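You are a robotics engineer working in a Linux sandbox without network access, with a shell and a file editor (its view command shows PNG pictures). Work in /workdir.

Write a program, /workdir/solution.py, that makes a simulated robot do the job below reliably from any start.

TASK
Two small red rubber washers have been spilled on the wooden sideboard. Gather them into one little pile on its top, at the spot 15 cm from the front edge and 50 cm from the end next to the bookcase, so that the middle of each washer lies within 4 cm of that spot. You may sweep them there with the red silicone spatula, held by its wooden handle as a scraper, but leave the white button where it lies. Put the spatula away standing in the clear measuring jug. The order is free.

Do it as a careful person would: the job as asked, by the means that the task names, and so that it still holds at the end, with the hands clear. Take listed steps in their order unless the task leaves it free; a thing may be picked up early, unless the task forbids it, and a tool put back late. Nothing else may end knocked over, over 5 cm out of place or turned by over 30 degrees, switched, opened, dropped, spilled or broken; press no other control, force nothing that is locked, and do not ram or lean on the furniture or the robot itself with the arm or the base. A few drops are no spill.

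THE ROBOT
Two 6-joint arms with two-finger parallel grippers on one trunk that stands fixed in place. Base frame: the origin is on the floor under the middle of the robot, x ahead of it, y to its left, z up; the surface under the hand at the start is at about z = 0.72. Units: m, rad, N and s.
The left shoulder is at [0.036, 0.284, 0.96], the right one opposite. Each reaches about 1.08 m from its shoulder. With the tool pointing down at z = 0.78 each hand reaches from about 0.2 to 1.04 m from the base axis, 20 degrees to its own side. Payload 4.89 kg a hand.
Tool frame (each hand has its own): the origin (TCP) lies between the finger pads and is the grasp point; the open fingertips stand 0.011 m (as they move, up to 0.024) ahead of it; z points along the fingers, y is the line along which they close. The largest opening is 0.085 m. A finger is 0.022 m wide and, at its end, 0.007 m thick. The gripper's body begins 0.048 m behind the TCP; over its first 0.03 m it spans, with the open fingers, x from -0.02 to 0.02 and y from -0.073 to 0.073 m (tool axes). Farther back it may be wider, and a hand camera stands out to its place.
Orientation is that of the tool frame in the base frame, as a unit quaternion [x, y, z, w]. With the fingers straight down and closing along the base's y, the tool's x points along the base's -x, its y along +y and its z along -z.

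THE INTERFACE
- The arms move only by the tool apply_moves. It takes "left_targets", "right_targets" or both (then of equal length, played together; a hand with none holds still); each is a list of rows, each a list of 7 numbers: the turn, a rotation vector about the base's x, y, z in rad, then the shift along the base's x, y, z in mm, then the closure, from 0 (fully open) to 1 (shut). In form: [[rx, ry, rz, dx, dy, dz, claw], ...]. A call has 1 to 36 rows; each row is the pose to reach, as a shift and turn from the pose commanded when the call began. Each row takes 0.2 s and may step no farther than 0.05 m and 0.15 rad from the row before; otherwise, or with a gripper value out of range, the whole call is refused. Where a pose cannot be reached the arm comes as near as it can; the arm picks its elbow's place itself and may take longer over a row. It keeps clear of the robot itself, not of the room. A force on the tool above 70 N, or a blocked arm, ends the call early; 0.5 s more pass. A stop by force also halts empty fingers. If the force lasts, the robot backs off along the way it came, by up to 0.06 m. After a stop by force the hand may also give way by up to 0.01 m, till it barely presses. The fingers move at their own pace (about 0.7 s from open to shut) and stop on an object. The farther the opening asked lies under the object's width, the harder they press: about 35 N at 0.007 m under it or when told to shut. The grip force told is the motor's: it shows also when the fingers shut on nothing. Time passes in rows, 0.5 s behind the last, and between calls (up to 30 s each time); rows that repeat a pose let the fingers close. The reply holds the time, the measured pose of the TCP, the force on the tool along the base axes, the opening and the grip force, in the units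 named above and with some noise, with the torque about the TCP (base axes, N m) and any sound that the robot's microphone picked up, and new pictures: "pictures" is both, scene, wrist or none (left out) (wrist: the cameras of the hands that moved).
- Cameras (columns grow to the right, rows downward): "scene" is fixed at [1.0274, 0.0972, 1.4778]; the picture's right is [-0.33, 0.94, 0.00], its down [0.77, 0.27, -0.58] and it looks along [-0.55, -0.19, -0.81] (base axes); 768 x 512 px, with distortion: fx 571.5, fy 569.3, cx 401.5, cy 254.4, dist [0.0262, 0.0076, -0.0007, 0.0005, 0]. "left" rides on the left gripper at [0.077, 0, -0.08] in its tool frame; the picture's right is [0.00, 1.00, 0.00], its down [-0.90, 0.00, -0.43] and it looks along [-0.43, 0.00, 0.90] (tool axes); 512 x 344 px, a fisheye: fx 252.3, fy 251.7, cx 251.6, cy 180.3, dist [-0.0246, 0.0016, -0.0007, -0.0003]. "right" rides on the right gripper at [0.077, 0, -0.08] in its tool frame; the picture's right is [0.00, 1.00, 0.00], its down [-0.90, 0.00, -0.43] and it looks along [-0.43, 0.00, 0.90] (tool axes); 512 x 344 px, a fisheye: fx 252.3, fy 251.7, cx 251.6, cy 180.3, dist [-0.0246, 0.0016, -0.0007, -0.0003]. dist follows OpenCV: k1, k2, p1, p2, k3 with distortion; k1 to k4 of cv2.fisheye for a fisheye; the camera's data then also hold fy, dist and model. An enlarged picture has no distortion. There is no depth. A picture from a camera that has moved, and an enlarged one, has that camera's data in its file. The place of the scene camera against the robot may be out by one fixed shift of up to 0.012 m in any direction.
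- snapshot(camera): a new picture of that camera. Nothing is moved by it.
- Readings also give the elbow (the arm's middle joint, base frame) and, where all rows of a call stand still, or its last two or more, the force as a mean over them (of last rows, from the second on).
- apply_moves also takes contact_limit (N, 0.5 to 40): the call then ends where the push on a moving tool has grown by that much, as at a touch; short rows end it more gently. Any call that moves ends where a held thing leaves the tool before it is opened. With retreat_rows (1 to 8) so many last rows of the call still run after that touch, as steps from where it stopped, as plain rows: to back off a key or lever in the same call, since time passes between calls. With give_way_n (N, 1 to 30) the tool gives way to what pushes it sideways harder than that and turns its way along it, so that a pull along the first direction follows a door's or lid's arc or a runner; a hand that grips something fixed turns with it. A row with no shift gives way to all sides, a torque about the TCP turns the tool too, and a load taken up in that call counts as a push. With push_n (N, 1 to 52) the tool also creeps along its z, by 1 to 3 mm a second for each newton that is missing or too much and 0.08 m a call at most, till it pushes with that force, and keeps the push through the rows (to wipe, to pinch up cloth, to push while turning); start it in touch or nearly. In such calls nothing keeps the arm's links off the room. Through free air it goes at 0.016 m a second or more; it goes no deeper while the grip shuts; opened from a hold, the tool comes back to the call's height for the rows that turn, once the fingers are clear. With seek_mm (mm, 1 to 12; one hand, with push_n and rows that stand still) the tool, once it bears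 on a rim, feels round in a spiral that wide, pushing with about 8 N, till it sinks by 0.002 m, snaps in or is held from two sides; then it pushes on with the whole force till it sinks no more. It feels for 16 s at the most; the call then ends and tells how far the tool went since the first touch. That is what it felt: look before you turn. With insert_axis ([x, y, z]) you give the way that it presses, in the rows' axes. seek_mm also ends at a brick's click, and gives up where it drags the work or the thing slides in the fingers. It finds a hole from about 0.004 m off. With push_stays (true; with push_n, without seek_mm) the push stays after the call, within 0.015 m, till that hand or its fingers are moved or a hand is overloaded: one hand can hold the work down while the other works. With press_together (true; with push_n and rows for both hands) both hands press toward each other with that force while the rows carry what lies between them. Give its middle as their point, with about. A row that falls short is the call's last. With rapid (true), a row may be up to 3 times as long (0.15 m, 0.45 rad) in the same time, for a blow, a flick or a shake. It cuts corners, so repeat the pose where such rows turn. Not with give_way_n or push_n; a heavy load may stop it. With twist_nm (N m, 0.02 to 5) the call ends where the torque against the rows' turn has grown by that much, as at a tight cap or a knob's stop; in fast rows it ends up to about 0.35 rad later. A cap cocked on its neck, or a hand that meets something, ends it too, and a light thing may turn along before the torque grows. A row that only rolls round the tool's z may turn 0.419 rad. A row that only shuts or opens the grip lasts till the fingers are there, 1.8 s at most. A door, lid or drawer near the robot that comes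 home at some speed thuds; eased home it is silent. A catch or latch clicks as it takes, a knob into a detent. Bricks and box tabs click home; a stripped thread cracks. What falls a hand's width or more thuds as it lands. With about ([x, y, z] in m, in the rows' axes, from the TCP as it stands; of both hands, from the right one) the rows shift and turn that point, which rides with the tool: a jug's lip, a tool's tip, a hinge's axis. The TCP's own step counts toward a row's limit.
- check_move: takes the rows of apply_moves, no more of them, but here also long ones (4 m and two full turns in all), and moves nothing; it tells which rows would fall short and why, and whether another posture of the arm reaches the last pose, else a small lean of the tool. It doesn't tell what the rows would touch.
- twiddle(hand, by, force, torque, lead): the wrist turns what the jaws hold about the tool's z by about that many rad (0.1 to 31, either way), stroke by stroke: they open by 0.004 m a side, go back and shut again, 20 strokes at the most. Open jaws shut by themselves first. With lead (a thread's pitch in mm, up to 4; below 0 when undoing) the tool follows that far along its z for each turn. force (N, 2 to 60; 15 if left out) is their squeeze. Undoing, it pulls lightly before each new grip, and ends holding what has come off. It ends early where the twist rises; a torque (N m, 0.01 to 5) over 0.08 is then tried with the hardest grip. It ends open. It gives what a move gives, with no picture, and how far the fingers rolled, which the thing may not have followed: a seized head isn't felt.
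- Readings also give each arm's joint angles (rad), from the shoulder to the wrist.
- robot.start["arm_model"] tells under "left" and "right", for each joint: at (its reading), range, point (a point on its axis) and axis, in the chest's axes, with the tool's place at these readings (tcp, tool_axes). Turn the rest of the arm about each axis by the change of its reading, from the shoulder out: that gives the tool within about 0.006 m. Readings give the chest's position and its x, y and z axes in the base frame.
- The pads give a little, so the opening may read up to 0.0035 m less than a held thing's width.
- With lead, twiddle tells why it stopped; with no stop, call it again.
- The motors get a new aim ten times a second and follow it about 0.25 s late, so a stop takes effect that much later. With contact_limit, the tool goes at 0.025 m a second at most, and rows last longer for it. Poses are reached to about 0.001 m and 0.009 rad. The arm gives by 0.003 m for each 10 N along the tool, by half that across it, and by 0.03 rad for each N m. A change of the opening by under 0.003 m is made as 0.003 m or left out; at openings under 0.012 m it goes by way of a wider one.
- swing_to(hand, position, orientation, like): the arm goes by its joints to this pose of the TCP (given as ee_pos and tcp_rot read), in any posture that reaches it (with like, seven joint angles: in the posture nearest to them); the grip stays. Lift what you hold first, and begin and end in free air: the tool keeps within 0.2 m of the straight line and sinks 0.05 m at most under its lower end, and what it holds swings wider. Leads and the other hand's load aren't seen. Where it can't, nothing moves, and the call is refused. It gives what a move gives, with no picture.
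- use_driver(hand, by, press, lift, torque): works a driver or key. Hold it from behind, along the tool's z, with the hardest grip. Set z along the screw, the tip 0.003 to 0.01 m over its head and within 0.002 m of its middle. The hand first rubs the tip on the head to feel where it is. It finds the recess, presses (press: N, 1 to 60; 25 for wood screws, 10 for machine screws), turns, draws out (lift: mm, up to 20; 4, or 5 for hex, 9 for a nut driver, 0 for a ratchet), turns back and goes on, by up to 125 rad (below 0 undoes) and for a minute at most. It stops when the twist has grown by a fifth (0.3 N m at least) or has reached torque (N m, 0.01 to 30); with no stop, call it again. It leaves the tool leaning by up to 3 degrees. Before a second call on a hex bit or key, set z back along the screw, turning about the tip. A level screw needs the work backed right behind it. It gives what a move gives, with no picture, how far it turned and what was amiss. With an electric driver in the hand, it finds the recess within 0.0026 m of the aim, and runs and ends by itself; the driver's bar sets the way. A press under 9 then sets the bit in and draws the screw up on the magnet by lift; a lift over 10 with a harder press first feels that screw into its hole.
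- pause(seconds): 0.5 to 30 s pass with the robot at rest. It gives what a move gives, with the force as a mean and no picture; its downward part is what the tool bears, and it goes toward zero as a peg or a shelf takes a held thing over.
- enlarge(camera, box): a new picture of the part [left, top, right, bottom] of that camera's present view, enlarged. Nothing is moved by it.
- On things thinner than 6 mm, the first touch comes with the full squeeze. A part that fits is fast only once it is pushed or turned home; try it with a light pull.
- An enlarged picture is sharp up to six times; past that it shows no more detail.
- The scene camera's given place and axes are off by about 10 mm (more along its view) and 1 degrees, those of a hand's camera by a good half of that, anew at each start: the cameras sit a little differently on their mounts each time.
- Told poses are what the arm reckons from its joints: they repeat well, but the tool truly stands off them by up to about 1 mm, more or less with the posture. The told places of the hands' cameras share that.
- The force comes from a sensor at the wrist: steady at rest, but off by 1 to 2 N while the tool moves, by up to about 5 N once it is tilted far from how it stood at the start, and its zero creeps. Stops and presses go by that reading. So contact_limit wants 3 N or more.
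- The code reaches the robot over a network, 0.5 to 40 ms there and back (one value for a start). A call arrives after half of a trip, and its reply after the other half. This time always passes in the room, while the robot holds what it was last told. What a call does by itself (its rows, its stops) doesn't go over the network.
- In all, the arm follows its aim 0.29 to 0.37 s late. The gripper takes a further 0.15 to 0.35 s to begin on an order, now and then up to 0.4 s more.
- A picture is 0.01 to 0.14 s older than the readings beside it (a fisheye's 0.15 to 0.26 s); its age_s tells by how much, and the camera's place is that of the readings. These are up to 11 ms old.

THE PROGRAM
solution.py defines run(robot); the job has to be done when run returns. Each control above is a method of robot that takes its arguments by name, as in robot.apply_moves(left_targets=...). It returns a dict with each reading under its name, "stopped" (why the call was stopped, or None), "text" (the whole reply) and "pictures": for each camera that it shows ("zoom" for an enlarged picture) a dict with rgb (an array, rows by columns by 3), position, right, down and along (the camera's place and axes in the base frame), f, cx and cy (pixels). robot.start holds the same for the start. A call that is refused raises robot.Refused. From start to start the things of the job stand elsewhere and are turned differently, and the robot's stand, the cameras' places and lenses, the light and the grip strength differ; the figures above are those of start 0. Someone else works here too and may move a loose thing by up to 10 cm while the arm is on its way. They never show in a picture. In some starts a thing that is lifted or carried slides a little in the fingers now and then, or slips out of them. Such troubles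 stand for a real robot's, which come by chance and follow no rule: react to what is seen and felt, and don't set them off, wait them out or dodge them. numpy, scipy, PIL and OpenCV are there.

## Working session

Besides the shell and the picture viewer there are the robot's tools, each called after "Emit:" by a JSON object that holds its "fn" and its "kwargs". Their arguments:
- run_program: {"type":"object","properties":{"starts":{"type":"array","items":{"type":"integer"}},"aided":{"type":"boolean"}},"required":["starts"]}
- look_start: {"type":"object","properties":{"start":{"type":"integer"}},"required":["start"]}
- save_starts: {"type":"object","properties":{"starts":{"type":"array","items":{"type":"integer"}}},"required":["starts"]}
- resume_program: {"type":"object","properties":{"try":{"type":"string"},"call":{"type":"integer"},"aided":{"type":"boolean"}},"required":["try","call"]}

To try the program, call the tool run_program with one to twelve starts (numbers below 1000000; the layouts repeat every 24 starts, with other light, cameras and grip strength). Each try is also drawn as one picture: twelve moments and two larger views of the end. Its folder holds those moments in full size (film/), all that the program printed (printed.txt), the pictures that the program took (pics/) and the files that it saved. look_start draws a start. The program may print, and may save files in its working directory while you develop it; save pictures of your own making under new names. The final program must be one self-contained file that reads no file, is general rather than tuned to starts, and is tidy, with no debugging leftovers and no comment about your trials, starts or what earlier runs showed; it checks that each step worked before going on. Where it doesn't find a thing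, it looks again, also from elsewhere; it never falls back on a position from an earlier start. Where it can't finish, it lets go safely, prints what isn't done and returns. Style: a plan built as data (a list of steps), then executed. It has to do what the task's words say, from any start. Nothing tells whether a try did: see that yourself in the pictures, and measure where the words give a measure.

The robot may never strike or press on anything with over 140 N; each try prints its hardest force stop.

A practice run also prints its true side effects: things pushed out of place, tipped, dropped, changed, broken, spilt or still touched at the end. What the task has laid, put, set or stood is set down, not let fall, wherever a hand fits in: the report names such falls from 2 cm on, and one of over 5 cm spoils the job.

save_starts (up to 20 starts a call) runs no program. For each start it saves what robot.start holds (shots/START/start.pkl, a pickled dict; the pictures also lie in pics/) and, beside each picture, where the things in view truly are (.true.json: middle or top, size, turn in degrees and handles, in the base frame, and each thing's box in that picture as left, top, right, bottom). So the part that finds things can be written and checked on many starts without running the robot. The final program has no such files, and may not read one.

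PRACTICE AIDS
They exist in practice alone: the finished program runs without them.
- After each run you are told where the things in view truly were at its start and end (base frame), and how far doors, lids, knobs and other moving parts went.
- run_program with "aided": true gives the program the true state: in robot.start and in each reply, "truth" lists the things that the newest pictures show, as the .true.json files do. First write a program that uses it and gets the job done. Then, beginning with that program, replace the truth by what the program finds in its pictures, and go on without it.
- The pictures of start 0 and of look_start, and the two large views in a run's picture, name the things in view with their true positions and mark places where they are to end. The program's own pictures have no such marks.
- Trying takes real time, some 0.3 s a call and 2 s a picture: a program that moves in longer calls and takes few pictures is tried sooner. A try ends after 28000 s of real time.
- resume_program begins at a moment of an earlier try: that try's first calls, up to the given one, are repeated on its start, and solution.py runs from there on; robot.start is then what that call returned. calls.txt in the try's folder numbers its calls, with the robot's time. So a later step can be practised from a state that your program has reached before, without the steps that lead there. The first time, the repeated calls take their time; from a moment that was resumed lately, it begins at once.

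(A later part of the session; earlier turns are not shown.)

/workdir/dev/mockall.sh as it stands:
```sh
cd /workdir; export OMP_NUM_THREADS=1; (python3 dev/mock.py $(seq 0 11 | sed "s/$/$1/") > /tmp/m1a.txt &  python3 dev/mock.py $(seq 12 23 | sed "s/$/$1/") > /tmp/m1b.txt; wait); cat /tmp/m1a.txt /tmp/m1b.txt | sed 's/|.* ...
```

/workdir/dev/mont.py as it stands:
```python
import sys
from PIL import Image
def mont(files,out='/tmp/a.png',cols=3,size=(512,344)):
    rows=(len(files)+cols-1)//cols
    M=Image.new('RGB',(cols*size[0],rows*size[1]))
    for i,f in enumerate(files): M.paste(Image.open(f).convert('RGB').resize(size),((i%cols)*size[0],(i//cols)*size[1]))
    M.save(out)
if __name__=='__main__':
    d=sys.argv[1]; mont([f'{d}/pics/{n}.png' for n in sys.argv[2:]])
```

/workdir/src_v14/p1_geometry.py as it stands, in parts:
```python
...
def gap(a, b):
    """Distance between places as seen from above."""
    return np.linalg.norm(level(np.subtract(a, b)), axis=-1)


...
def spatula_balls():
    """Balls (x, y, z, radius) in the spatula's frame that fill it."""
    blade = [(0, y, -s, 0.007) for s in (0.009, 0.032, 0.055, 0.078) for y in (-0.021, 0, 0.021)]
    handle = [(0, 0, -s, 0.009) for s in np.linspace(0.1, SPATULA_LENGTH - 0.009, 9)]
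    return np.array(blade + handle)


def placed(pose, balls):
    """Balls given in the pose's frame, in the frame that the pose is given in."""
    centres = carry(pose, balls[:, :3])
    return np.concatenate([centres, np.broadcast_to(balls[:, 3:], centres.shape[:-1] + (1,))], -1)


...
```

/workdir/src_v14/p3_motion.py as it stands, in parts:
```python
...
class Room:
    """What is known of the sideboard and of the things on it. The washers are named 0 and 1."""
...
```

View /tmp/a.png

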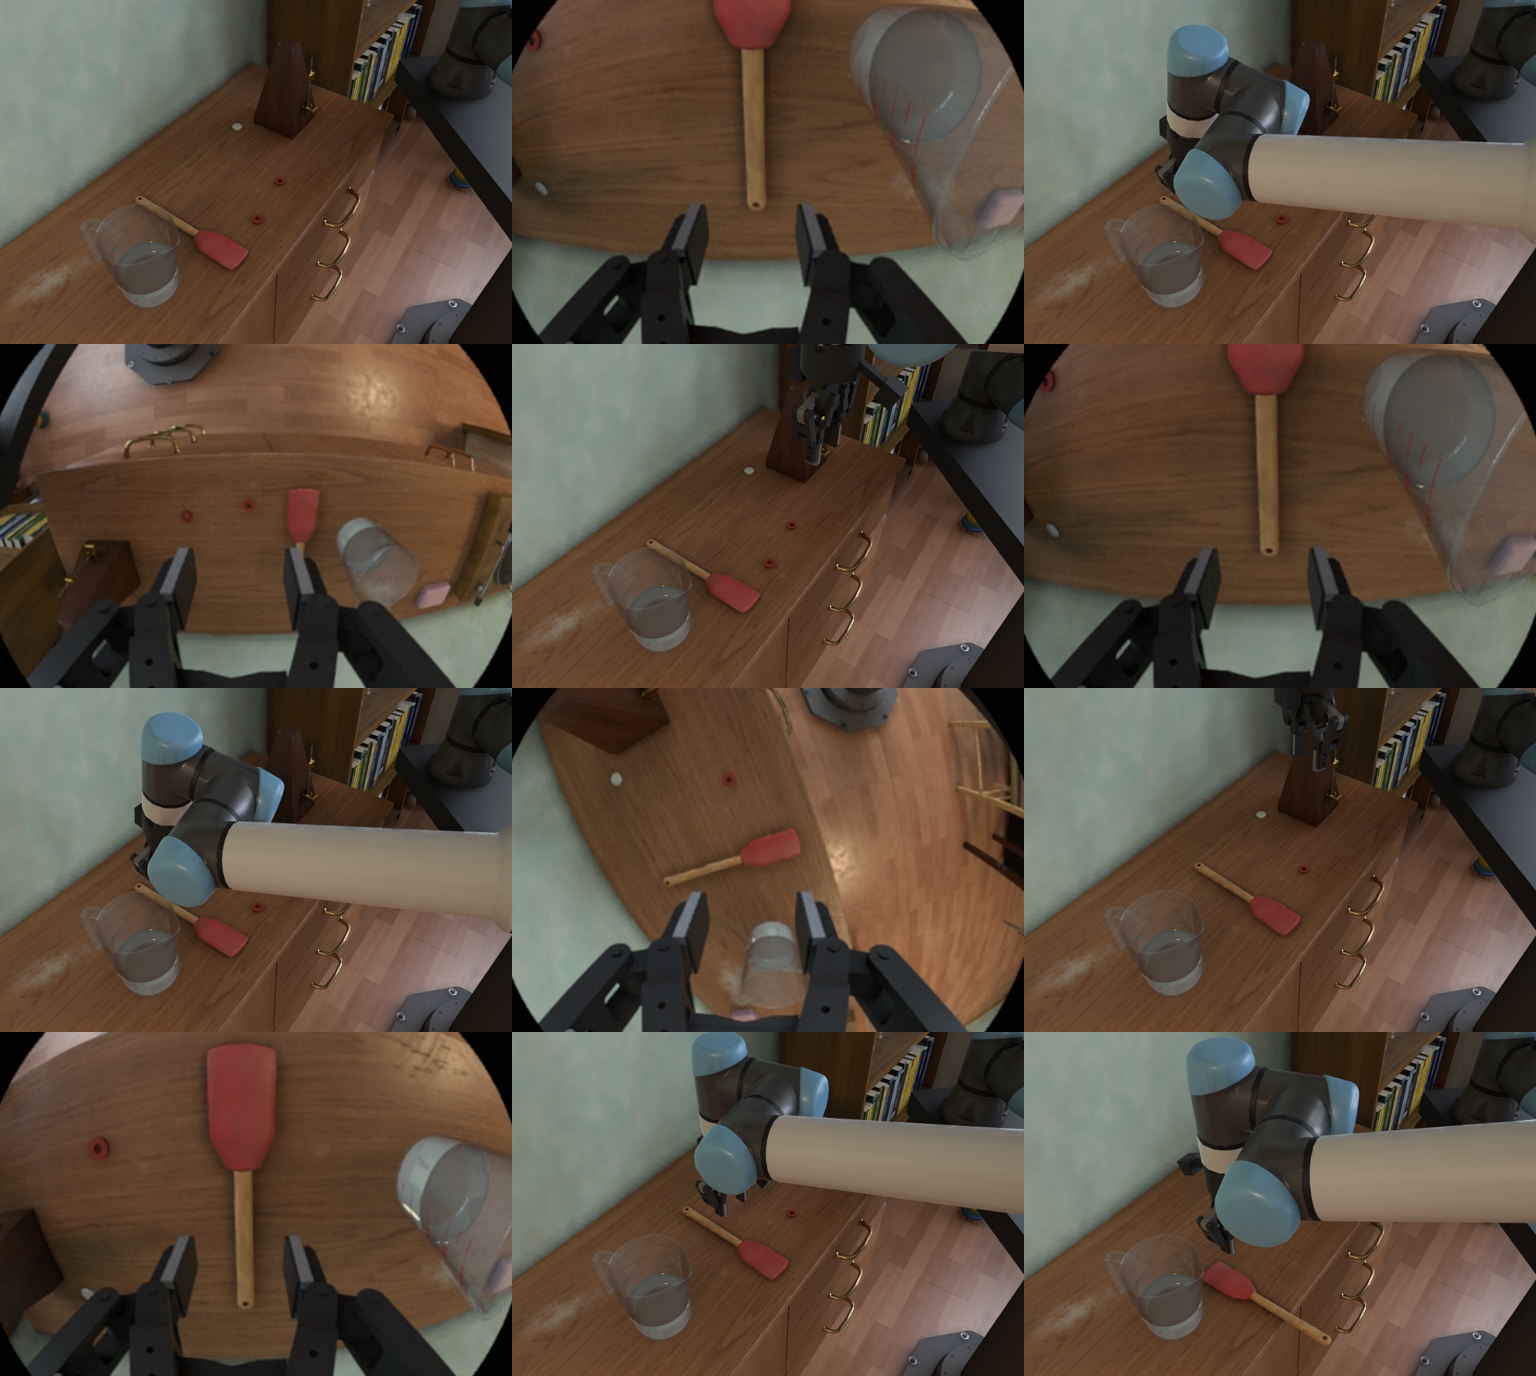

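```bash
cd /workdir && cp solution.py /tmp/final_v14.py && cat > solution.py <<'E'
def run(robot):
    print(robot.start.get('text', '')[-600:])
    robot.pause(seconds=2)
E
ls runs/041_start207/pics/*.png | sed 's/.*\///; s/.png//' | tr '\n' ' '
```

```text
000_left 000_right 000_scene 005_scene 006_left 007_right 010_left 012_left 015_left 017_left 020_left 026_left 027_scene 037_left 038_scene 042_left 043_scene 055_left 056_scene 058_left 059_scene 067_left 068_scene 072_left 073_scene 078_left 079_scene 081_left 082_scene 094_left 095_scene 097_left 098_scene 105_left 106_scene 109_left 110_scene 112_left 113_scene 115_left 116_scene 118_left 119_scene 121_left 122_scene 124_left 125_scene 128_left 129_scene 131_left 132_scene 134_left 135_scene 137_left 138_scene 141_left 142_scene 144_left 145_scene 147_left 148_scene 150_left 151_scene 153_left 154_scene 156_left 157_scene 159_left 160_scene 162_left 163_scene 165_left 166_scene 168_left 169_scene 171_left 172_scene 175_left 176_scene 179_left 180_scene 182_left 183_scene 185_left 186_scene 188_left 189_scene 191_left 192_scene 195_left 196_scene 199_left 200_scene 204_left 205_scene 207_left 208_scene 
```

Emit:
{"fn": "resume_program", "kwargs": {"try": "041_start208", "call": 36}}

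```text
start 208: the program ran to its end; ended at 72 s after 1 calls; force stops 0; side effects: tap washer tipped; tap washer on the floor; picture: runs/042_start208/film.png
truly, at the start (base frame, m): tap washer middle [0.554, -0.24, 0.722], turned -114.0 degrees; teak sideboard top top [0.936, -0.016, 0.72], turned -135.0 degrees; tap washer middle [0.62, -0.145, 0.722], turned 108.0 degrees; silicone spatula middle [0.76, -0.145, 0.726], turned 135.0 degrees; metronome rod middle [0.451, -0.409, 0.855], turned to 0.0 degrees (shut -32.0, open 32.0); metronome catch middle [0.445, -0.403, 0.782], slid to 0.0 (shut 0.0, open 0.04); metronome middle [0.495, -0.453, 0.825], turned -135.0 degrees; metronome key middle [0.441, -0.506, 0.75], turned to 0.0 degrees (shut 0.0, open 360.0); coat button middle [0.619, -0.442, 0.722], turned 45.0 degrees; measuring jug middle [0.841, -0.047, 0.792], turned -28.0 degrees; top teak sideboard drawer middle [0.516, -0.341, 0.597], slid to 0.0 (shut 0.0, open 0.338)
truly, at the end (base frame, m): tap washer middle [0.554, -0.24, 0.722], turned -114.0 degrees; teak sideboard top top [0.936, -0.016, 0.72], turned -135.0 degrees; tap washer middle [2.206, 3.661, 0.012], turned 124.0 degrees; silicone spatula middle [0.693, -0.189, 0.726], turned 131.0 degrees; measuring jug middle [0.841, -0.047, 0.792], turned -28.0 degrees; coat button middle [0.619, -0.442, 0.722], turned 45.0 degrees; top teak sideboard drawer middle [0.516, -0.341, 0.597], slid to 0.0 (shut 0.0, open 0.338); metronome middle [0.495, -0.453, 0.825], turned -135.0 degrees; metronome catch middle [0.445, -0.403, 0.782], slid to 0.0 (shut 0.0, open 0.04); metronome rod middle [0.451, -0.409, 0.855], turned to 0.0 degrees (shut -32.0, open 32.0);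 metronome key middle [0.441, -0.506, 0.75], turned to 0.0 degrees (shut 0.0, open 360.0); middle teak sideboard drawer middle [0.516, -0.341, 0.431], slid to 0.0 (shut 0.0, open 0.338)
truly, parts that move: metronome rod turns from -32 (shut) to 32 (open) degrees: 0 at the start, 0 to 0 on the way, 0 at the end; metronome catch slides from 0 (shut) to 40 (open) mm: 0 at the start, 0 to 0 on the way, 0 at the end; metronome key turns from 0 (shut) to 360 (open) degrees: 0 at the start, 0 to 0 on the way, 0 at the end; top teak sideboard drawer slides from 0 (shut) to 338 (open) mm: 0 at the start, 0 to 0 on the way, 0 at the end; record player tone arm turns from 0 (shut) to 44 (open) degrees: 0 at the start, 0 to 0 on the way, 0 at the end; right teak sideboard door turns from 0 (shut) to 108 (open) degrees: 0 at the start, 0 to 0 on the way, 0 at the end; middle teak sideboard drawer slides from 0 (shut) to 338 (open) mm: 0 at the start, 0 to 0 on the way, 0 at the end
.207, 1.1489]
right_ee_pos: [0.4097, -0.2859, 1.3799]
right_tcp_rot: [0.0, 1.0, 0.0, 0.0]
right_force: [-0.4, 0.1, 0.5]
right_wrist_torque: [-0.02, -0.04, 0.0]
right_grip_width: 0.0852
right_grip_force: 0.0
right_joint angles: [0.0, -0.14, 0.0, 1.047, 0.908, 1.571, 0.0]
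right_elbow: [0.0008, -0.4129, 1.3809]
left joints allow a turn about the tool's z of: [3.142, -2.793]
chest position: [0.0001, 0.0001, 0.9601]
chest axes: [[1.0, 0.0, 0.0], [0.0, 1.0, 0.0001], [0.0, -0.0001, 1.0]]
heard: thud
stopped in row 9 (left hand): the held thing left the tool; the commanded pose is now the measured one
```

View /workdir/runs/041_start207/film.png

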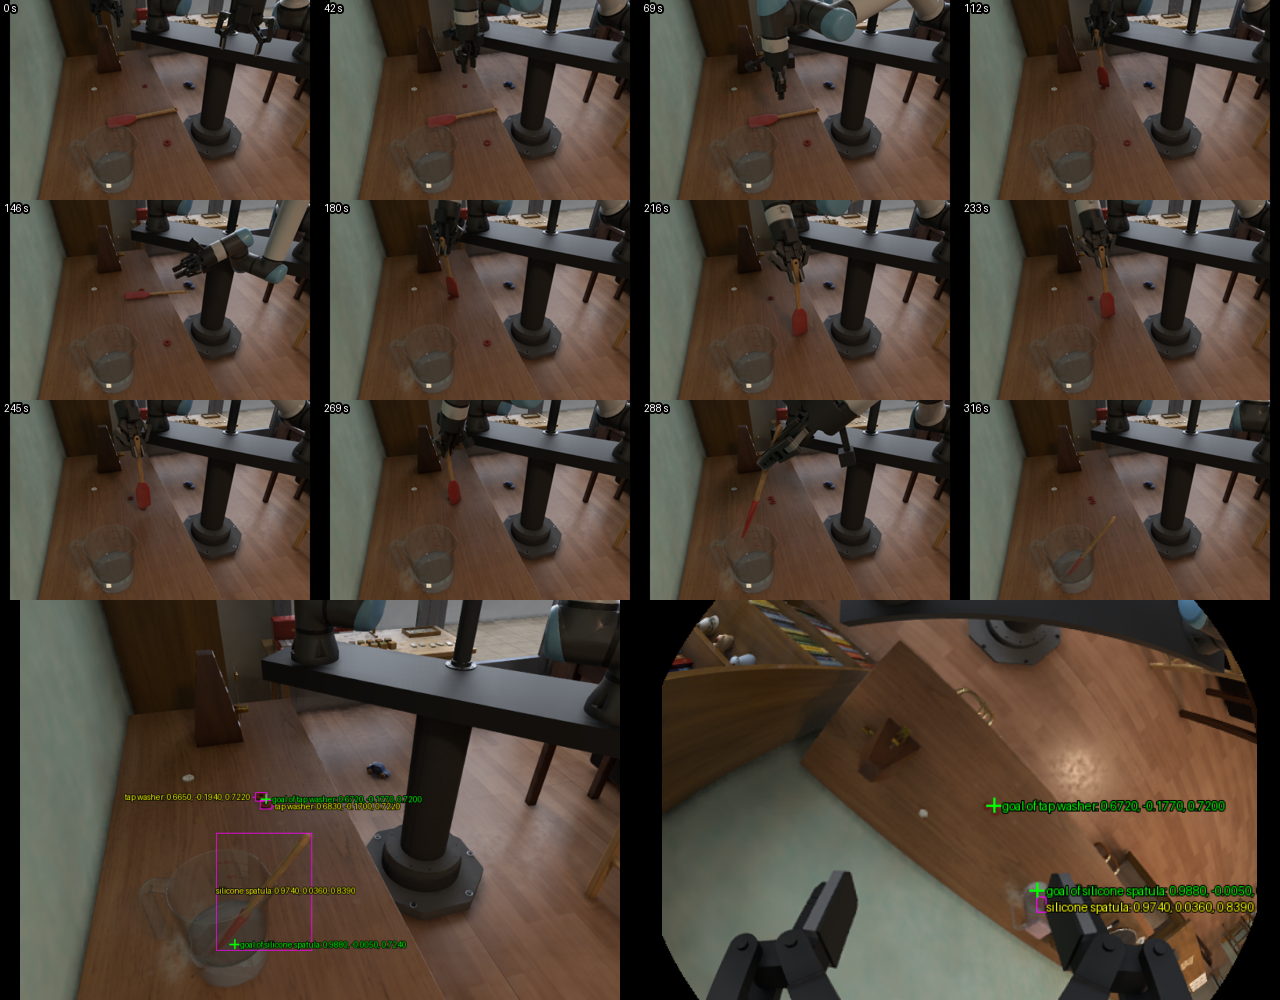

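```bash
cd /workdir && awk '{printf "%s:%s%s ", $1,$2,substr($4,1,1)}' runs/041_start207/calls.txt | cut -d' ' -f50-100; python3 dev/mont.py runs/041_start207 067_left 068_scene 072_left 073_scene 078_left 079_scene 081_left 082_scene 095_scene
```

```text
50:95.7a 51:97.3a 52:104.2a 53:104.2s 54:104.2s 55:108.6a 56:112.0a 57:112.0s 58:112.0s 59:115.5a 60:117.0a 61:119.1a 62:119.1s 63:119.1s 64:123.1a 65:123.1s 66:123.1s 67:125.0a 68:127.6a 69:129.2a 70:130.7a 71:135.0a 72:138.4a 73:139.8a 74:141.3a 75:143.0a 76:143.0s 77:143.0s 78:146.4a 79:146.4s 80:146.5s 81:148.3a 82:150.9a 83:152.5a 84:154.1a 85:161.9a 86:161.9s 87:161.9s 88:166.0a 89:169.2a 90:169.2s 91:169.2s 92:172.6a 93:172.6s 94:172.6s 95:176.0a 96:176.0s 97:176.1s 98:179.6a 99:179.6s 100:179.6s
```

View /tmp/a.png

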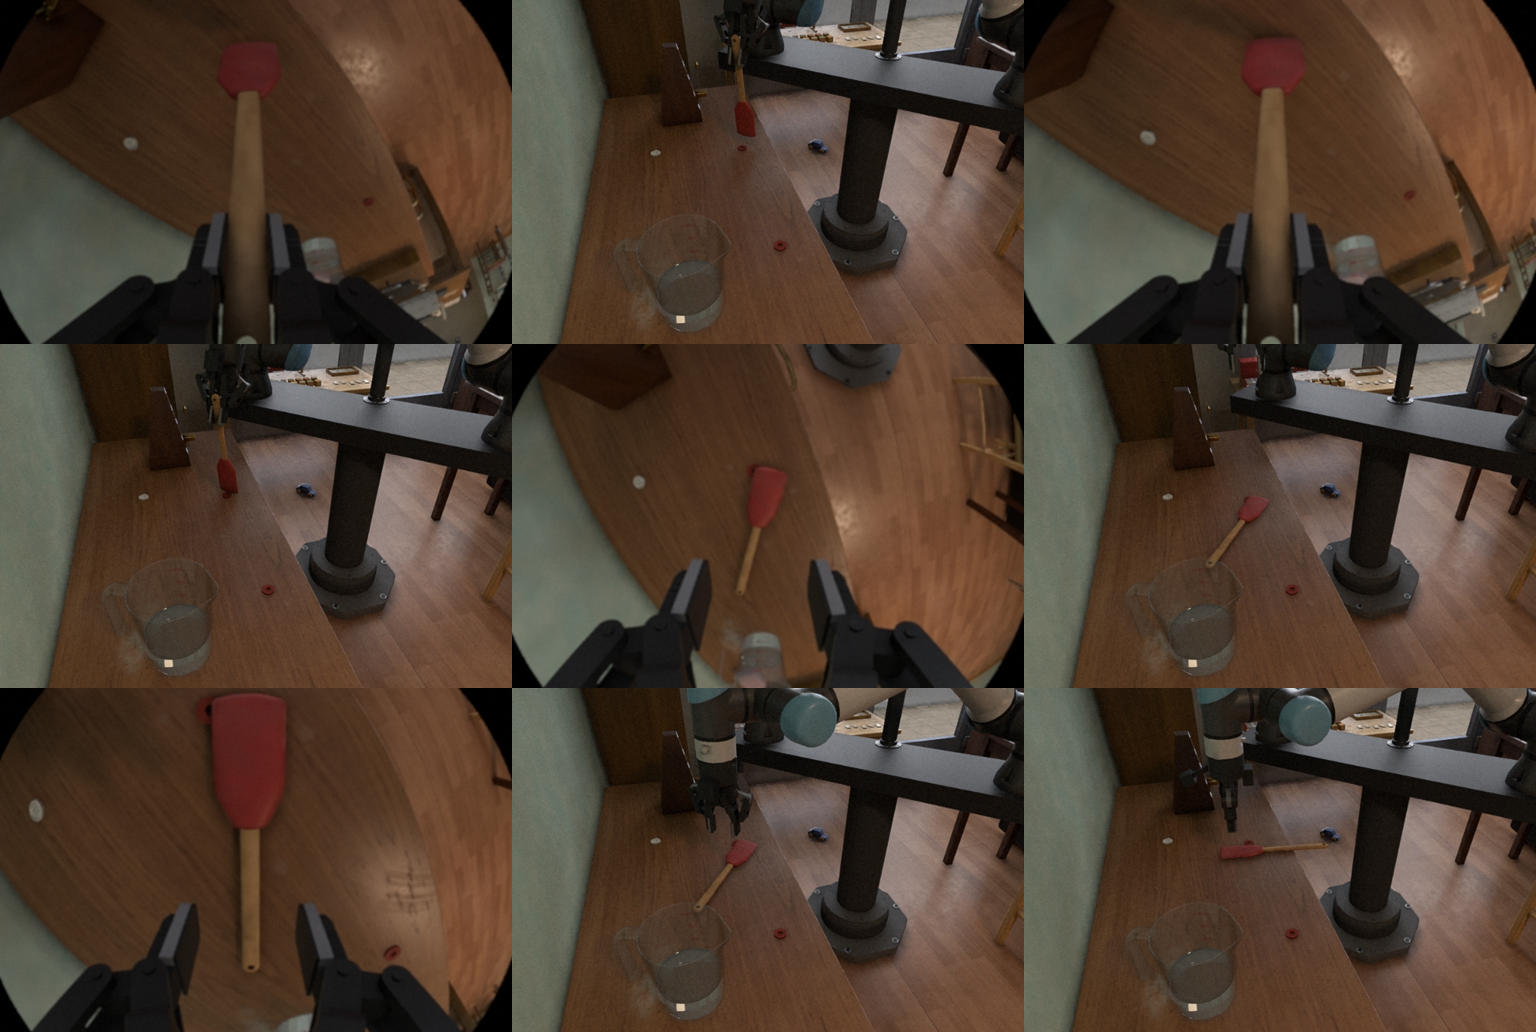

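Emit:
{"fn": "resume_program", "kwargs": {"try": "041_start207", "call": 58}}

```text
start 207: the program ran to its end; ended at 115 s after 1 calls; force stops 0; side effects: bowl scraper is still touched; picture: runs/043_start207/film.png
truly, at the start (base frame, m): tap washer middle [0.558, -0.193, 0.722], turned -141.0 degrees; teak sideboard top top [0.935, -0.016, 0.72], turned -135.0 degrees; tap washer middle [0.809, 0.058, 0.722], turned 106.0 degrees; silicone spatula middle [0.739, -0.08, 0.726], turned -44.0 degrees; metronome rod middle [0.451, -0.409, 0.855], turned to 0.0 degrees (shut -32.0, open 32.0); metronome middle [0.495, -0.453, 0.825], turned -135.0 degrees; metronome catch middle [0.445, -0.403, 0.782], slid to 0.0 (shut 0.0, open 0.04); coat button middle [0.688, -0.373, 0.722], turned 45.0 degrees; top teak sideboard drawer middle [0.516, -0.342, 0.597], slid to 0.0 (shut 0.0, open 0.338)
truly, at the end (base frame, m): tap washer middle [0.576, -0.192, 0.722], turned -144.0 degrees; teak sideboard top top [0.935, -0.016, 0.72], turned -135.0 degrees; tap washer middle [0.809, 0.058, 0.722], turned 106.0 degrees; silicone spatula middle [0.577, -0.193, 0.854], turned -175.0 degrees; metronome rod middle [0.451, -0.409, 0.855], turned to 0.0 degrees (shut -32.0, open 32.0); metronome catch middle [0.445, -0.403, 0.782], slid to 0.0 (shut 0.0, open 0.04); coat button middle [0.688, -0.373, 0.722], turned 45.0 degrees; metronome middle [0.495, -0.453, 0.825], turned -135.0 degrees; top teak sideboard drawer middle [0.516, -0.342, 0.597], slid to 0.0 (shut 0.0, open 0.338); metronome key middle [0.441, -0.507, 0.75], turned to 0.0 degrees (shut 0.0, open 360.0)
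truly, parts that move: metronome rod turns from -32 (shut) to 32 (open) degrees: 0 at the start, 0 to 0 on the way, 0 at the end; metronome catch slides from 0 (shut) to 40 (open) mm: 0 at the start, 0 to 0 on the way, 0 at the end; top teak sideboard drawer slides from 0 (shut) to 338 (open) mm: 0 at the start, 0 to 0 on the way, 0 at the end; record player tone arm turns from 0 (shut) to 44 (open) degrees: 0 at the start, 0 to 0 on the way, 0 at the end; right teak sideboard door turns from 0 (shut) to 108 (open) degrees: 0 at the start, 0 to 0 on the way, 0 at the end; metronome key turns from 0 (shut) to 360 (open) degrees: 0 at the start, 0 to 0 on the way, 0 at the end
taken
```

Emit:
{"fn": "resume_program", "kwargs": {"try": "041_start207", "call": 59}}

```text
start 207: the program ran to its end; ended at 118 s after 1 calls; force stops 0; side effects: bowl scraper is still touched; picture: runs/044_start207/film.png
truly, at the start (base frame, m): tap washer middle [0.558, -0.193, 0.722], turned -141.0 degrees; teak sideboard top top [0.935, -0.016, 0.72], turned -135.0 degrees; tap washer middle [0.809, 0.058, 0.722], turned 106.0 degrees; silicone spatula middle [0.739, -0.08, 0.726], turned -44.0 degrees; metronome rod middle [0.451, -0.409, 0.855], turned to 0.0 degrees (shut -32.0, open 32.0); metronome middle [0.495, -0.453, 0.825], turned -135.0 degrees; metronome catch middle [0.445, -0.403, 0.782], slid to 0.0 (shut 0.0, open 0.04); coat button middle [0.688, -0.373, 0.722], turned 45.0 degrees; top teak sideboard drawer middle [0.516, -0.342, 0.597], slid to 0.0 (shut 0.0, open 0.338)
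truly, at the end (base frame, m): tap washer middle [0.598, -0.189, 0.722], turned -143.0 degrees; teak sideboard top top [0.935, -0.016, 0.72], turned -135.0 degrees; tap washer middle [0.809, 0.058, 0.722], turned 106.0 degrees; silicone spatula middle [0.599, -0.193, 0.853], turned -170.0 degrees; metronome rod middle [0.451, -0.409, 0.855], turned to 0.0 degrees (shut -32.0, open 32.0); coat button middle [0.688, -0.373, 0.722], turned 45.0 degrees; metronome catch middle [0.445, -0.403, 0.782], slid to 0.0 (shut 0.0, open 0.04); metronome middle [0.495, -0.453, 0.825], turned -135.0 degrees; top teak sideboard drawer middle [0.516, -0.342, 0.597], slid to 0.0 (shut 0.0, open 0.338); metronome key middle [0.441, -0.507, 0.75], turned to 0.0 degrees (shut 0.0, open 360.0)
truly, parts that move: metronome rod turns from -32 (shut) to 32 (open) degrees: 0 at the start, 0 to 0 on the way, 0 at the end; metronome catch slides from 0 (shut) to 40 (open) mm: 0 at the start, 0 to 0 on the way, 0 at the end; top teak sideboard drawer slides from 0 (shut) to 338 (open) mm: 0 at the start, 0 to 0 on the way, 0 at the end; metronome key turns from 0 (shut) to 360 (open) degrees: 0 at the start, 0 to 0 on the way, 0 at the end
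oint angles: [0.754, 0.738, 0.0, 1.183, 2.217, 1.834, 0.75]
left_elbow: [0.264, 0.2191, 1.2739]
right_ee_pos: [0.41, -0.2857, 1.3801]
right_tcp_rot: [0.001, 1.0, 0.0, 0.0]
right_force: [0.2, -0.2, -0.2]
right_mean force: [0.24, -0.17, 0.01]
right_wrist_torque: [0.02, 0.03, 0.01]
right_grip_width: 0.0853
right_grip_force: 0.0
right_joint angles: [0.002, -0.138, 0.0, 1.045, 0.908, 1.571, 0.002]
right_elbow: [0.001, -0.4131, 1.3811]
left joints allow a turn about the tool's z of: [3.665, -2.269]
chest position: [0.0001, 0.0001, 0.96]
chest axes: [[1.0, 0.0, 0.0], [0.0, 1.0, 0.0], [0.0, 0.0, 1.0]]
```

Emit:
{"fn": "resume_program", "kwargs": {"try": "041_start207", "call": 60}}

```text
start 207: the program ran to its end; ended at 120 s after 1 calls; force stops 0; side effects: none; picture: runs/045_start207/film.png
truly, at the start (base frame, m): tap washer middle [0.558, -0.193, 0.722], turned -141.0 degrees; teak sideboard top top [0.935, -0.016, 0.72], turned -135.0 degrees; tap washer middle [0.809, 0.058, 0.722], turned 106.0 degrees; silicone spatula middle [0.739, -0.08, 0.726], turned -44.0 degrees; metronome rod middle [0.451, -0.409, 0.855], turned to 0.0 degrees (shut -32.0, open 32.0); metronome middle [0.495, -0.453, 0.825], turned -135.0 degrees; metronome catch middle [0.445, -0.403, 0.782], slid to 0.0 (shut 0.0, open 0.04); coat button middle [0.688, -0.373, 0.722], turned 45.0 degrees; top teak sideboard drawer middle [0.516, -0.342, 0.597], slid to 0.0 (shut 0.0, open 0.338)
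truly, at the end (base frame, m): teak sideboard top top [0.935, -0.016, 0.72], turned -135.0 degrees; tap washer middle [0.809, 0.058, 0.722], turned 106.0 degrees; silicone spatula middle [0.689, -0.181, 0.727], turned -172.0 degrees; metronome rod middle [0.451, -0.409, 0.855], turned to 0.0 degrees (shut -32.0, open 32.0); coat button middle [0.688, -0.373, 0.722], turned 45.0 degrees; metronome catch middle [0.445, -0.403, 0.782], slid to 0.0 (shut 0.0, open 0.04); metronome middle [0.495, -0.453, 0.825], turned -135.0 degrees; top teak sideboard drawer middle [0.516, -0.342, 0.597], slid to 0.0 (shut 0.0, open 0.338); metronome key middle [0.441, -0.507, 0.75], turned to 0.0 degrees (shut 0.0, open 360.0)
truly, parts that move: metronome rod turns from -32 (shut) to 32 (open) degrees: 0 at the start, 0 to 0 on the way, 0 at the end; metronome catch slides from 0 (shut) to 40 (open) mm: 0 at the start, 0 to 0 on the way, 0 at the end; top teak sideboard drawer slides from 0 (shut) to 338 (open) mm: 0 at the start, 0 to 0 on the way, 0 at the end; metronome key turns from 0 (shut) to 360 (open) degrees: 0 at the start, 0 to 0 on the way, 0 at the end
s: [0.754, 0.738, 0.0, 1.183, 2.217, 1.834, 0.75]
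left_elbow: [0.264, 0.2191, 1.2739]
right_ee_pos: [0.41, -0.2857, 1.3801]
right_tcp_rot: [0.001, 1.0, 0.0, 0.0]
right_force: [0.0, -0.3, 0.1]
right_mean force: [0.27, -0.17, 0.0]
right_wrist_torque: [0.04, 0.01, 0.01]
right_grip_width: 0.0853
right_grip_force: 0.0
right_joint angles: [0.002, -0.138, 0.0, 1.045, 0.908, 1.571, 0.002]
right_elbow: [0.001, -0.4131, 1.3811]
left joints allow a turn about the tool's z of: [3.665, -2.269]
chest position: [0.0001, 0.0001, 0.96]
chest axes: [[1.0, 0.0, 0.0], [0.0, 1.0, 0.0], [0.0, 0.0, 1.0]]
heard: thud
```

```bash
cd /workdir && python3 - <<'E'
from PIL import Image, ImageDraw
import glob,os
fs=sorted(glob.glob('runs/041_start207/pics/*_scene.png'))
fs=[f for f in fs if 70<int(os.path.basename(f)[:3])<200]
M=Image.new('RGB',(8*190,5*190))
for i,f in enumerate(fs[:40]):
    im=Image.open(f).convert('RGB').crop((280,190,400,310)).resize((190,190),Image.BICUBIC).point(lambda v:min(255,int(v*1.6)))
    ImageDraw.Draw(im).text((3,3),os.path.basename(f)[:3],fill='yellow')
    M.paste(im,((i%8)*190,(i//8)*190))
M.save('/tmp/a.png')
E
```

```text
(no output)
```

View /tmp/a.png

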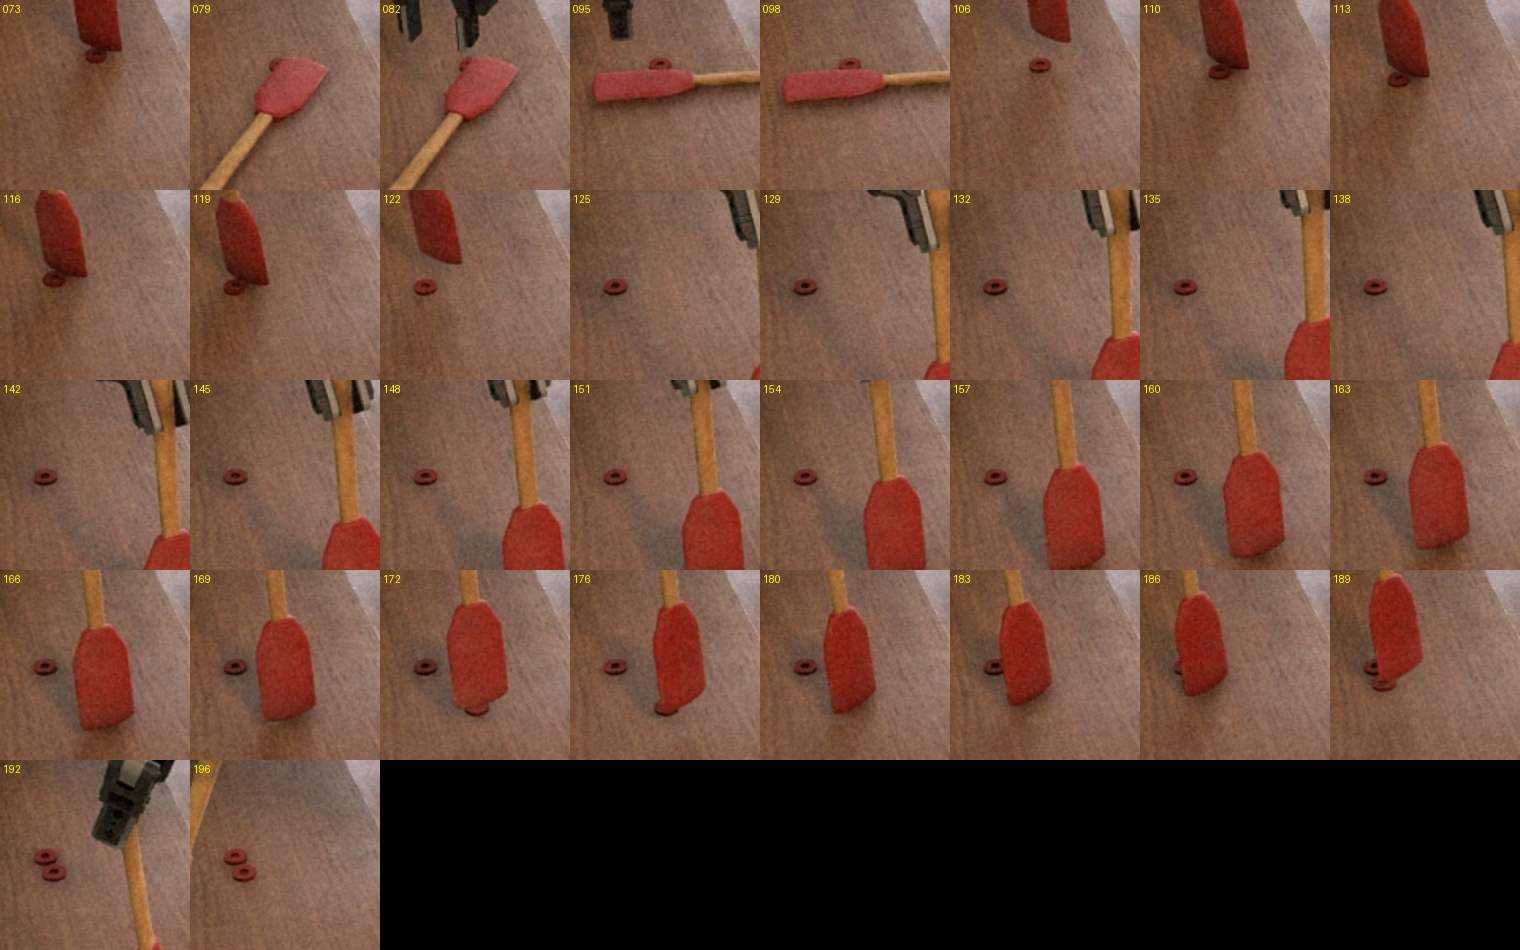

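Emit:
{"fn": "resume_program", "kwargs": {"try": "041_start207", "call": 87}}

```text
start 207: the program ran to its end; ended at 165 s after 1 calls; force stops 0; side effects: none; picture: runs/046_start207/film.png
truly, at the start (base frame, m): tap washer middle [0.558, -0.193, 0.722], turned -141.0 degrees; teak sideboard top top [0.935, -0.016, 0.72], turned -135.0 degrees; tap washer middle [0.809, 0.058, 0.722], turned 106.0 degrees; silicone spatula middle [0.739, -0.08, 0.726], turned -44.0 degrees; metronome rod middle [0.451, -0.409, 0.855], turned to 0.0 degrees (shut -32.0, open 32.0); metronome middle [0.495, -0.453, 0.825], turned -135.0 degrees; metronome catch middle [0.445, -0.403, 0.782], slid to 0.0 (shut 0.0, open 0.04); coat button middle [0.688, -0.373, 0.722], turned 45.0 degrees; top teak sideboard drawer middle [0.516, -0.342, 0.597], slid to 0.0 (shut 0.0, open 0.338)
truly, at the end (base frame, m): teak sideboard top top [0.935, -0.016, 0.72], turned -135.0 degrees; tap washer middle [0.809, 0.058, 0.722], turned 106.0 degrees; silicone spatula middle [0.689, -0.182, 0.727], turned -172.0 degrees; metronome rod middle [0.451, -0.409, 0.855], turned to 0.0 degrees (shut -32.0, open 32.0); metronome catch middle [0.445, -0.403, 0.782], slid to 0.0 (shut 0.0, open 0.04); coat button middle [0.688, -0.373, 0.722], turned 45.0 degrees; metronome middle [0.495, -0.453, 0.825], turned -135.0 degrees; top teak sideboard drawer middle [0.516, -0.342, 0.597], slid to 0.0 (shut 0.0, open 0.338); metronome key middle [0.441, -0.507, 0.75], turned to 0.0 degrees (shut 0.0, open 360.0)
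truly, parts that move: metronome rod turns from -32 (shut) to 32 (open) degrees: 0 at the start, 0 to 0 on the way, 0 at the end; metronome catch slides from 0 (shut) to 40 (open) mm: 0 at the start, 0 to 0 on the way, 0 at the end; top teak sideboard drawer slides from 0 (shut) to 338 (open) mm: 0 at the start, 0 to 0 on the way, 0 at the end; metronome key turns from 0 (shut) to 360 (open) degrees: 0 at the start, 0 to 0 on the way, 0 at the end; right teak sideboard door turns from 0 (shut) to 108 (open) degrees: 0 at the start, 0 to 0 on the way, 0 at the end
taken
```

```bash
cd /workdir && cp /tmp/final_v14.py solution.py
cat dev/mock.py
```

```text
"""Kinematic stand-in for the robot, with perception replaced by the truth: tests the planners."""
exec(open('/workdir/dev/lib.py').read())
import traceback,os
TRACE=os.environ.get('TRACE')
JUGS={16:((0.831,-0.041),-28),17:((1.007,0.058),-152),18:((1.06,0.243),144),23:((0.936,0.154),34)}
class Fake:
    class Refused(Exception): pass
    def __init__(s,n,seed=None):
        s.start=pickle.load(open(f'/workdir/shots/{n}/start.pkl','rb')); s.d={k:v for k,v in s.start.items() if k!='pictures'}
        tr=truth(n); g=lambda k:[t for t in tr if t['name']==k]; s.board=b=true_board(n); f=lambda p,h=0:np.array([p[0],p[1],.72+h])
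        s.washers={i:f(t['centre'],.002) for i,t in enumerate(g('tap washer'))}; s.button=f(g('coat button')[0]['centre'],.002); s.metronome=f(g('metronome')[0]['centre'])
        j=(g('water jug')[0]['top'],g('water jug')[0]['yaw']) if g('water jug') else JUGS[n]; s.jug,s.jug_handle=f(j[0]),np.radians(j[1])
        t=g('silicone spatula')[0]; a=np.radians(t['yaw']); s.spatula=lying(f(t['centre'])+(.133-BLADE_MIDDLE)*heading(a),a)
        s.pose={h:tp(s.d,h) for h in HANDS}; s.held=None; s.stowed=False; s.clock=s.hold_time=s.risk=0; s.t0=time.process_time(); s.calls=0; s.looks=0; s.events=[]; s.by=Counter(); s.rng=np.random.default_rng(seed or 0)
        if seed and not os.environ.get('FUZZ'):
            what=s.rng.choice(['spatula','jug','w0','w1'])
            for _ in range(200):
                sh=s.rng.uniform(.04,.1)*heading(s.rng.uniform(0,7)); R=Room(); R.board=b; R.surveyed=True
                for k in('button','metronome','jug','jug_handle','spatula'): setattr(R,k,getattr(s,k))
                R.washers=dict(s.washers)
                if what=='spatula': new=turned(shifted(s.spatula,sh),s.rng.uniform(-.4,.4)); B=placed(new,spatula_balls()); ig='spatula'
                elif what=='jug': new=s.jug+sh; B=np.array([[*(new+.02*UP),.05],[*(new+.08*UP+.06*heading(s.jug_handle)),.05]]); ig='jug'
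                else: ig=int(what[1]); new=s.washers[ig]+sh; B=np.array([[*new,.012]])
                if R.clearances(B,(ig,'sideboard')).min()>.005 and (b.inset(B[:,:3])-B[:,3]).min()>.01 and (what!='jug' or gap(new,b.at(*SPOT))>.11):
                    if ig in(0,1): s.washers[ig]=new
                    else: setattr(s,what,new)
                    s.events.append(f'moved {what} {(b.axes@sh)[:2].round(2)}'); break
    def apply_moves(s,contact_limit=None,**k):
        (key,rows),=k.items(); h=key[:-8]; A=s.pose[h]; stopped=None; prev=np.zeros(6); s.calls+=1; s.tick(.5+time.process_time()-s.t0); assert len(rows)<=36
        for r in np.array(rows):
            if np.linalg.norm(r[3:6]-prev[3:])>50 or (Rotation.from_rotvec(r[:3])*Rotation.from_rotvec(prev[:3]).inv()).magnitude()>.15: raise s.Refused('step')
            prev=r[:6]; T=np.eye(4); T[:3,:3]=Rotation.from_rotvec(r[:3]).as_matrix()@A[:3,:3]; T[:3,3]=A[:3,3]+r[3:6]/1000; s.tick(.2)
            if s.held and s.held[0]==h:
                S=T@s.held[1]; old=s.spatula
                if abs(S[2,2])>.8 and s.board.inset(S[:3,3])>0:
                    floor=.72+(JUG_FLOOR if gap(S[:3,3],s.jug)<.04 else 0)
                    if S[2,3]<floor-1e-5: assert contact_limit,'rammed'; T[2,3]+=floor-S[2,3]; S=T@s.held[1]; stopped='touch'
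                    if S[2,3]<.723 and gap(S[:3,3],old[:3,3])>1e-4 and abs(unit(level(S[:3,3]-old[:3,3]))@S[:3,0])>.5:
                        e=unit(level(S[:3,3]-old[:3,3]))
                        for i in (0,1):
                            w=s.washers[i]; a=(w-S[:3,3])@e
                            if 0<a<.0155 and abs(np.cross(e,w-S[:3,3])[2])<.028: s.washers[i]=w+(.0155-a)*(e+np.cross(UP,e)*s.rng.normal(0,.2))+e*(s.rng.random()<.03)*.018
                            o=s.washers[1-i]-s.washers[i]
                            if np.linalg.norm(o)<.024: s.washers[1-i]=s.washers[i]+.024*unit(o)
                s.spatula=S
            s.pose[h]=T
            if stopped: break
        c=rows[-1][6]; w=.085*(1-c)
        if c==1:
            if not s.held:
                H=np.linalg.inv(s.pose[h])@s.spatula; tw=np.arcsin(H[1,2])
                if abs(tw)>.05: p=carry(s.pose[h],PAD_MIDDLE[None])[0]; L=gap(p,s.spatula[:3,3]); ax=unit(level(s.spatula[:3,2]-H[1,2]*s.pose[h][:3,1])); s.spatula=lying(p+(L-BLADE_MIDDLE)*ax,azimuth(ax)); s.events.append('tw%.0f'%np.degrees(tw))
                H=np.linalg.inv(s.pose[h])@s.spatula; s.held=(h,H); s.events.append(f'{h[0]}:a{np.degrees(np.arctan2(H[0,2],H[2,2])):.0f},L{np.linalg.norm(H[:3,3]-PAD_MIDDLE):.3f}')
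            w=.017 if np.linalg.norm(s.held[1][:3,3])>.1 else .054
        elif s.held and s.held[0]==h:
            s.held=None; s.stowed=abs(s.spatula[2,2])>.8
            if not s.stowed: s.events.append('FLIP'*int(s.spatula[2,0]<0)); s.spatula=lying(s.spatula[:3,3]-BLADE_MIDDLE*s.spatula[:3,2],azimuth(s.spatula[:3,2]))
            s.events.append('jug' if s.stowed else 'laid %s %.0f'%(s.board.local(s.spatula[:3,3])[:2].round(2),np.degrees(np.arctan2(s.spatula[:3,2]@s.board.along,s.spatula[:3,2]@s.board.backward))))
        s.d.update({h+'_ee_pos':s.pose[h][:3,3].copy(),h+'_tcp_rot':Rotation.from_matrix(s.pose[h][:3,:3]).as_quat(),h+'_grip_width':w,'stopped':stopped})
        s.t0=time.process_time(); return dict(s.d)
    def tick(s,dt):
        s.clock+=dt
        if s.held:
            R=Room(); R.board=s.board; R.metronome=s.metronome; R.jug=s.jug; s.hold_time+=dt
            if TRACE and R.exposure(s.spatula)>.3 and gap(s.spatula[:3,3],s.jug)>.04: print('   %.1f dt%.1f e%.2f'%(s.clock,dt,R.exposure(s.spatula)),(1000*s.board.local(s.spatula[:3,3])).round().astype(int),(s.board.axes@s.spatula[:3,2]).round(2),(s.board.axes@s.spatula[:3,0]).round(1),file=sys.stderr)
            if gap(s.spatula[:3,3],s.jug)>.04: e=dt*R.exposure(s.spatula); s.risk+=e; s.by[next((f.name for f in traceback.extract_stack()[::-1] if f.name in('stand_in_jug','look_at','travel','sweep','pick_up','lay_down')),'?')[:4]+('J' if any(f.name=='stand_in_jug' for f in traceback.extract_stack()) else '')]+=e
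def _note(job,views):
    s,r=job.robot,job.room; s.looks+=1; s.tick(1.5)
    for k in('button','metronome','jug','jug_handle'): setattr(r,k,getattr(s,k))
    r.washers={i:w+level(s.rng.normal(0,.001,3)) for i,w in s.washers.items()}; r.stowed=s.stowed; r.missing=set()
    if not s.held: r.spatula=s.spatula if s.stowed else turned(shifted(s.spatula,level(s.rng.normal(0,.001,3))),s.rng.normal(0,.005))
    return {0,1,'jug','spatula'}
Job.view=lambda job,*a:job
Job.note=_note
def find_hold(job,tool,L):
    s=job.robot; s.seen=getattr(s,'seen',0)+1
    if os.environ.get('ROLL') and s.seen==4: s.held=(s.held[0],s.held[1]@pose_of(np.zeros(3),heading(np.radians(float(os.environ['ROLL']))),UP)); s.events.append('ROLL')
    if os.environ.get('SWING') and s.seen==7: s.held=(s.held[0],hold_of(np.radians(float(os.environ['SWING'])),.22)); s.events.append('SWING')
    if os.environ.get('FUZZ') and gap(s.spatula[:3,3],s.jug)>.05:
        H=s.held[1]; a,r,L=np.arctan2(H[0,2],H[2,2]),np.arcsin(H[1,0]),held_length(H)
        if not hasattr(s,'rates'): s.rates=s.rng.uniform(0,.035),s.rng.normal(0,.015)
        a+=s.rng.normal(0,.01)-s.rates[0]*np.sign(s.rng.normal(.8,1)); r+=s.rates[1]
        if s.rng.random()<.03: a+=s.rng.normal(0,.2); L+=s.rng.uniform(0,.015); r+=s.rng.normal(0,.2)
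        new=hold_of(a,L,0,r); S=s.pose[s.held[0]]@new
        if S[2,3]>.7202: s.held=(s.held[0],new)
        else: s.held=(s.held[0],hold_of(a,L-(.7203-S[2,3]),0,r))
    return s.held[1]
find_slide=lambda *a:0
rough_sideboard=lambda v:v[0].robot.board
find_end=fit_edges=lambda v,b:b
calibrate=lambda *a:None
_sb=set_blade_down
def set_blade_down(hand,blade):
    f=sys._getframe(1); st=f.f_locals['stroke'].style
    hand.job.robot.events.append('%d%s%s'%(round(np.degrees(st.tilt)),'fb'[int(st.face<0)],'*'*int(st.behind<.025))); return _sb(hand,blade)
if __name__=='__main__':
    import io
    for a in sys.argv[1:]:
        n,seed=(list(map(int,a.split(':')))+[None])[:2]; F=Fake(n,seed); t=time.time(); out=io.StringIO()
        try:
            with contextlib.redirect_stdout(out): run(F)
        except Exception: print([(f.name,f.lineno) for f in traceback.extract_tb(sys.exc_info()[2])],repr(sys.exc_info()[1]))
        msgs=Counter(l for l in out.getvalue().splitlines() if not l.startswith('Done'))
        print(a,'%.0fs hold %.0f risk %.0f'%(F.clock,F.hold_time,F.risk),' '.join('%s%.1f'%x for x in F.by.items() if x[1]>.5),'cpu %.0f|'%(time.time()-t),' '.join(F.events),'|',[round(1000*gap(w,F.board.at(*SPOT))) for w in F.washers.values()],dict(msgs) or '',flush=True)
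```

```bash
cd /workdir && python3 - <<'E'
p='dev/mock.py'
s=open(p).read()
s=s.replace("""            R=Room(); R.board=s.board; R.metronome=s.metronome; R.jug=s.jug; s.hold_time+=dt
""","""            R=Room(); R.board=s.board; R.metronome=s.metronome; R.jug=s.jug; s.hold_time+=dt
            B=placed(s.spatula,spatula_balls()); up=abs(s.spatula[2,2])>.75
            if up: B=B[:3]
            if any(((gap(B[:,:3],w)<B[:,3]+.014)&(B[:,2]>.735)).any() for w in s.washers.values()): s.over[int(up)]+=dt
""")
s=s.replace("s.events=[]; s.by=Counter();","s.events=[]; s.by=Counter(); s.over=[0,0];")
s=s.replace("print(a,'%.0fs hold %.0f risk %.0f'%(F.clock,F.hold_time,F.risk)","print(a,'%.0fs hold %.0f risk %.1f over %.1f %.1f'%(F.clock,F.hold_time,F.risk,*F.over)")
open(p,'w').write(s)
E
cat > dev/mocksum.sh <<'E'
cat /tmp/m1a.txt /tmp/m1b.txt | awk '{h+=$4; r+=$6; a+=$8; b+=$9; l=l" "$8} END {print "hold",h/NR,"risk",r/NR,"over flat",a/NR,"upright",b/NR; print l}'; grep -h "Trying\|Not done\|Error" /tmp/m1a.txt /tmp/m1b.txt | cut -c1-250
E
sh dev/mockall.sh >/dev/null; sh dev/mocksum.sh; head -3 dev/lib.py
```

```text
hold 155.25 risk 3.0375 over flat 1.2 upright 3.60833
 1.4 1.2 0.0 0.0 0.4 0.0 0.4 7.7 0.0 0.0 0.0 0.8 0.8 0.0 7.9 0.0 2.8 3.4 0.6 0.0 0.6 0.0 0.0 0.8
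import pickle,json,time,glob,sys
DEBUG=0
for _f in sorted(glob.glob('/workdir/src/p*.py')): exec(compile(open(_f).read(),_f,'exec'))
```

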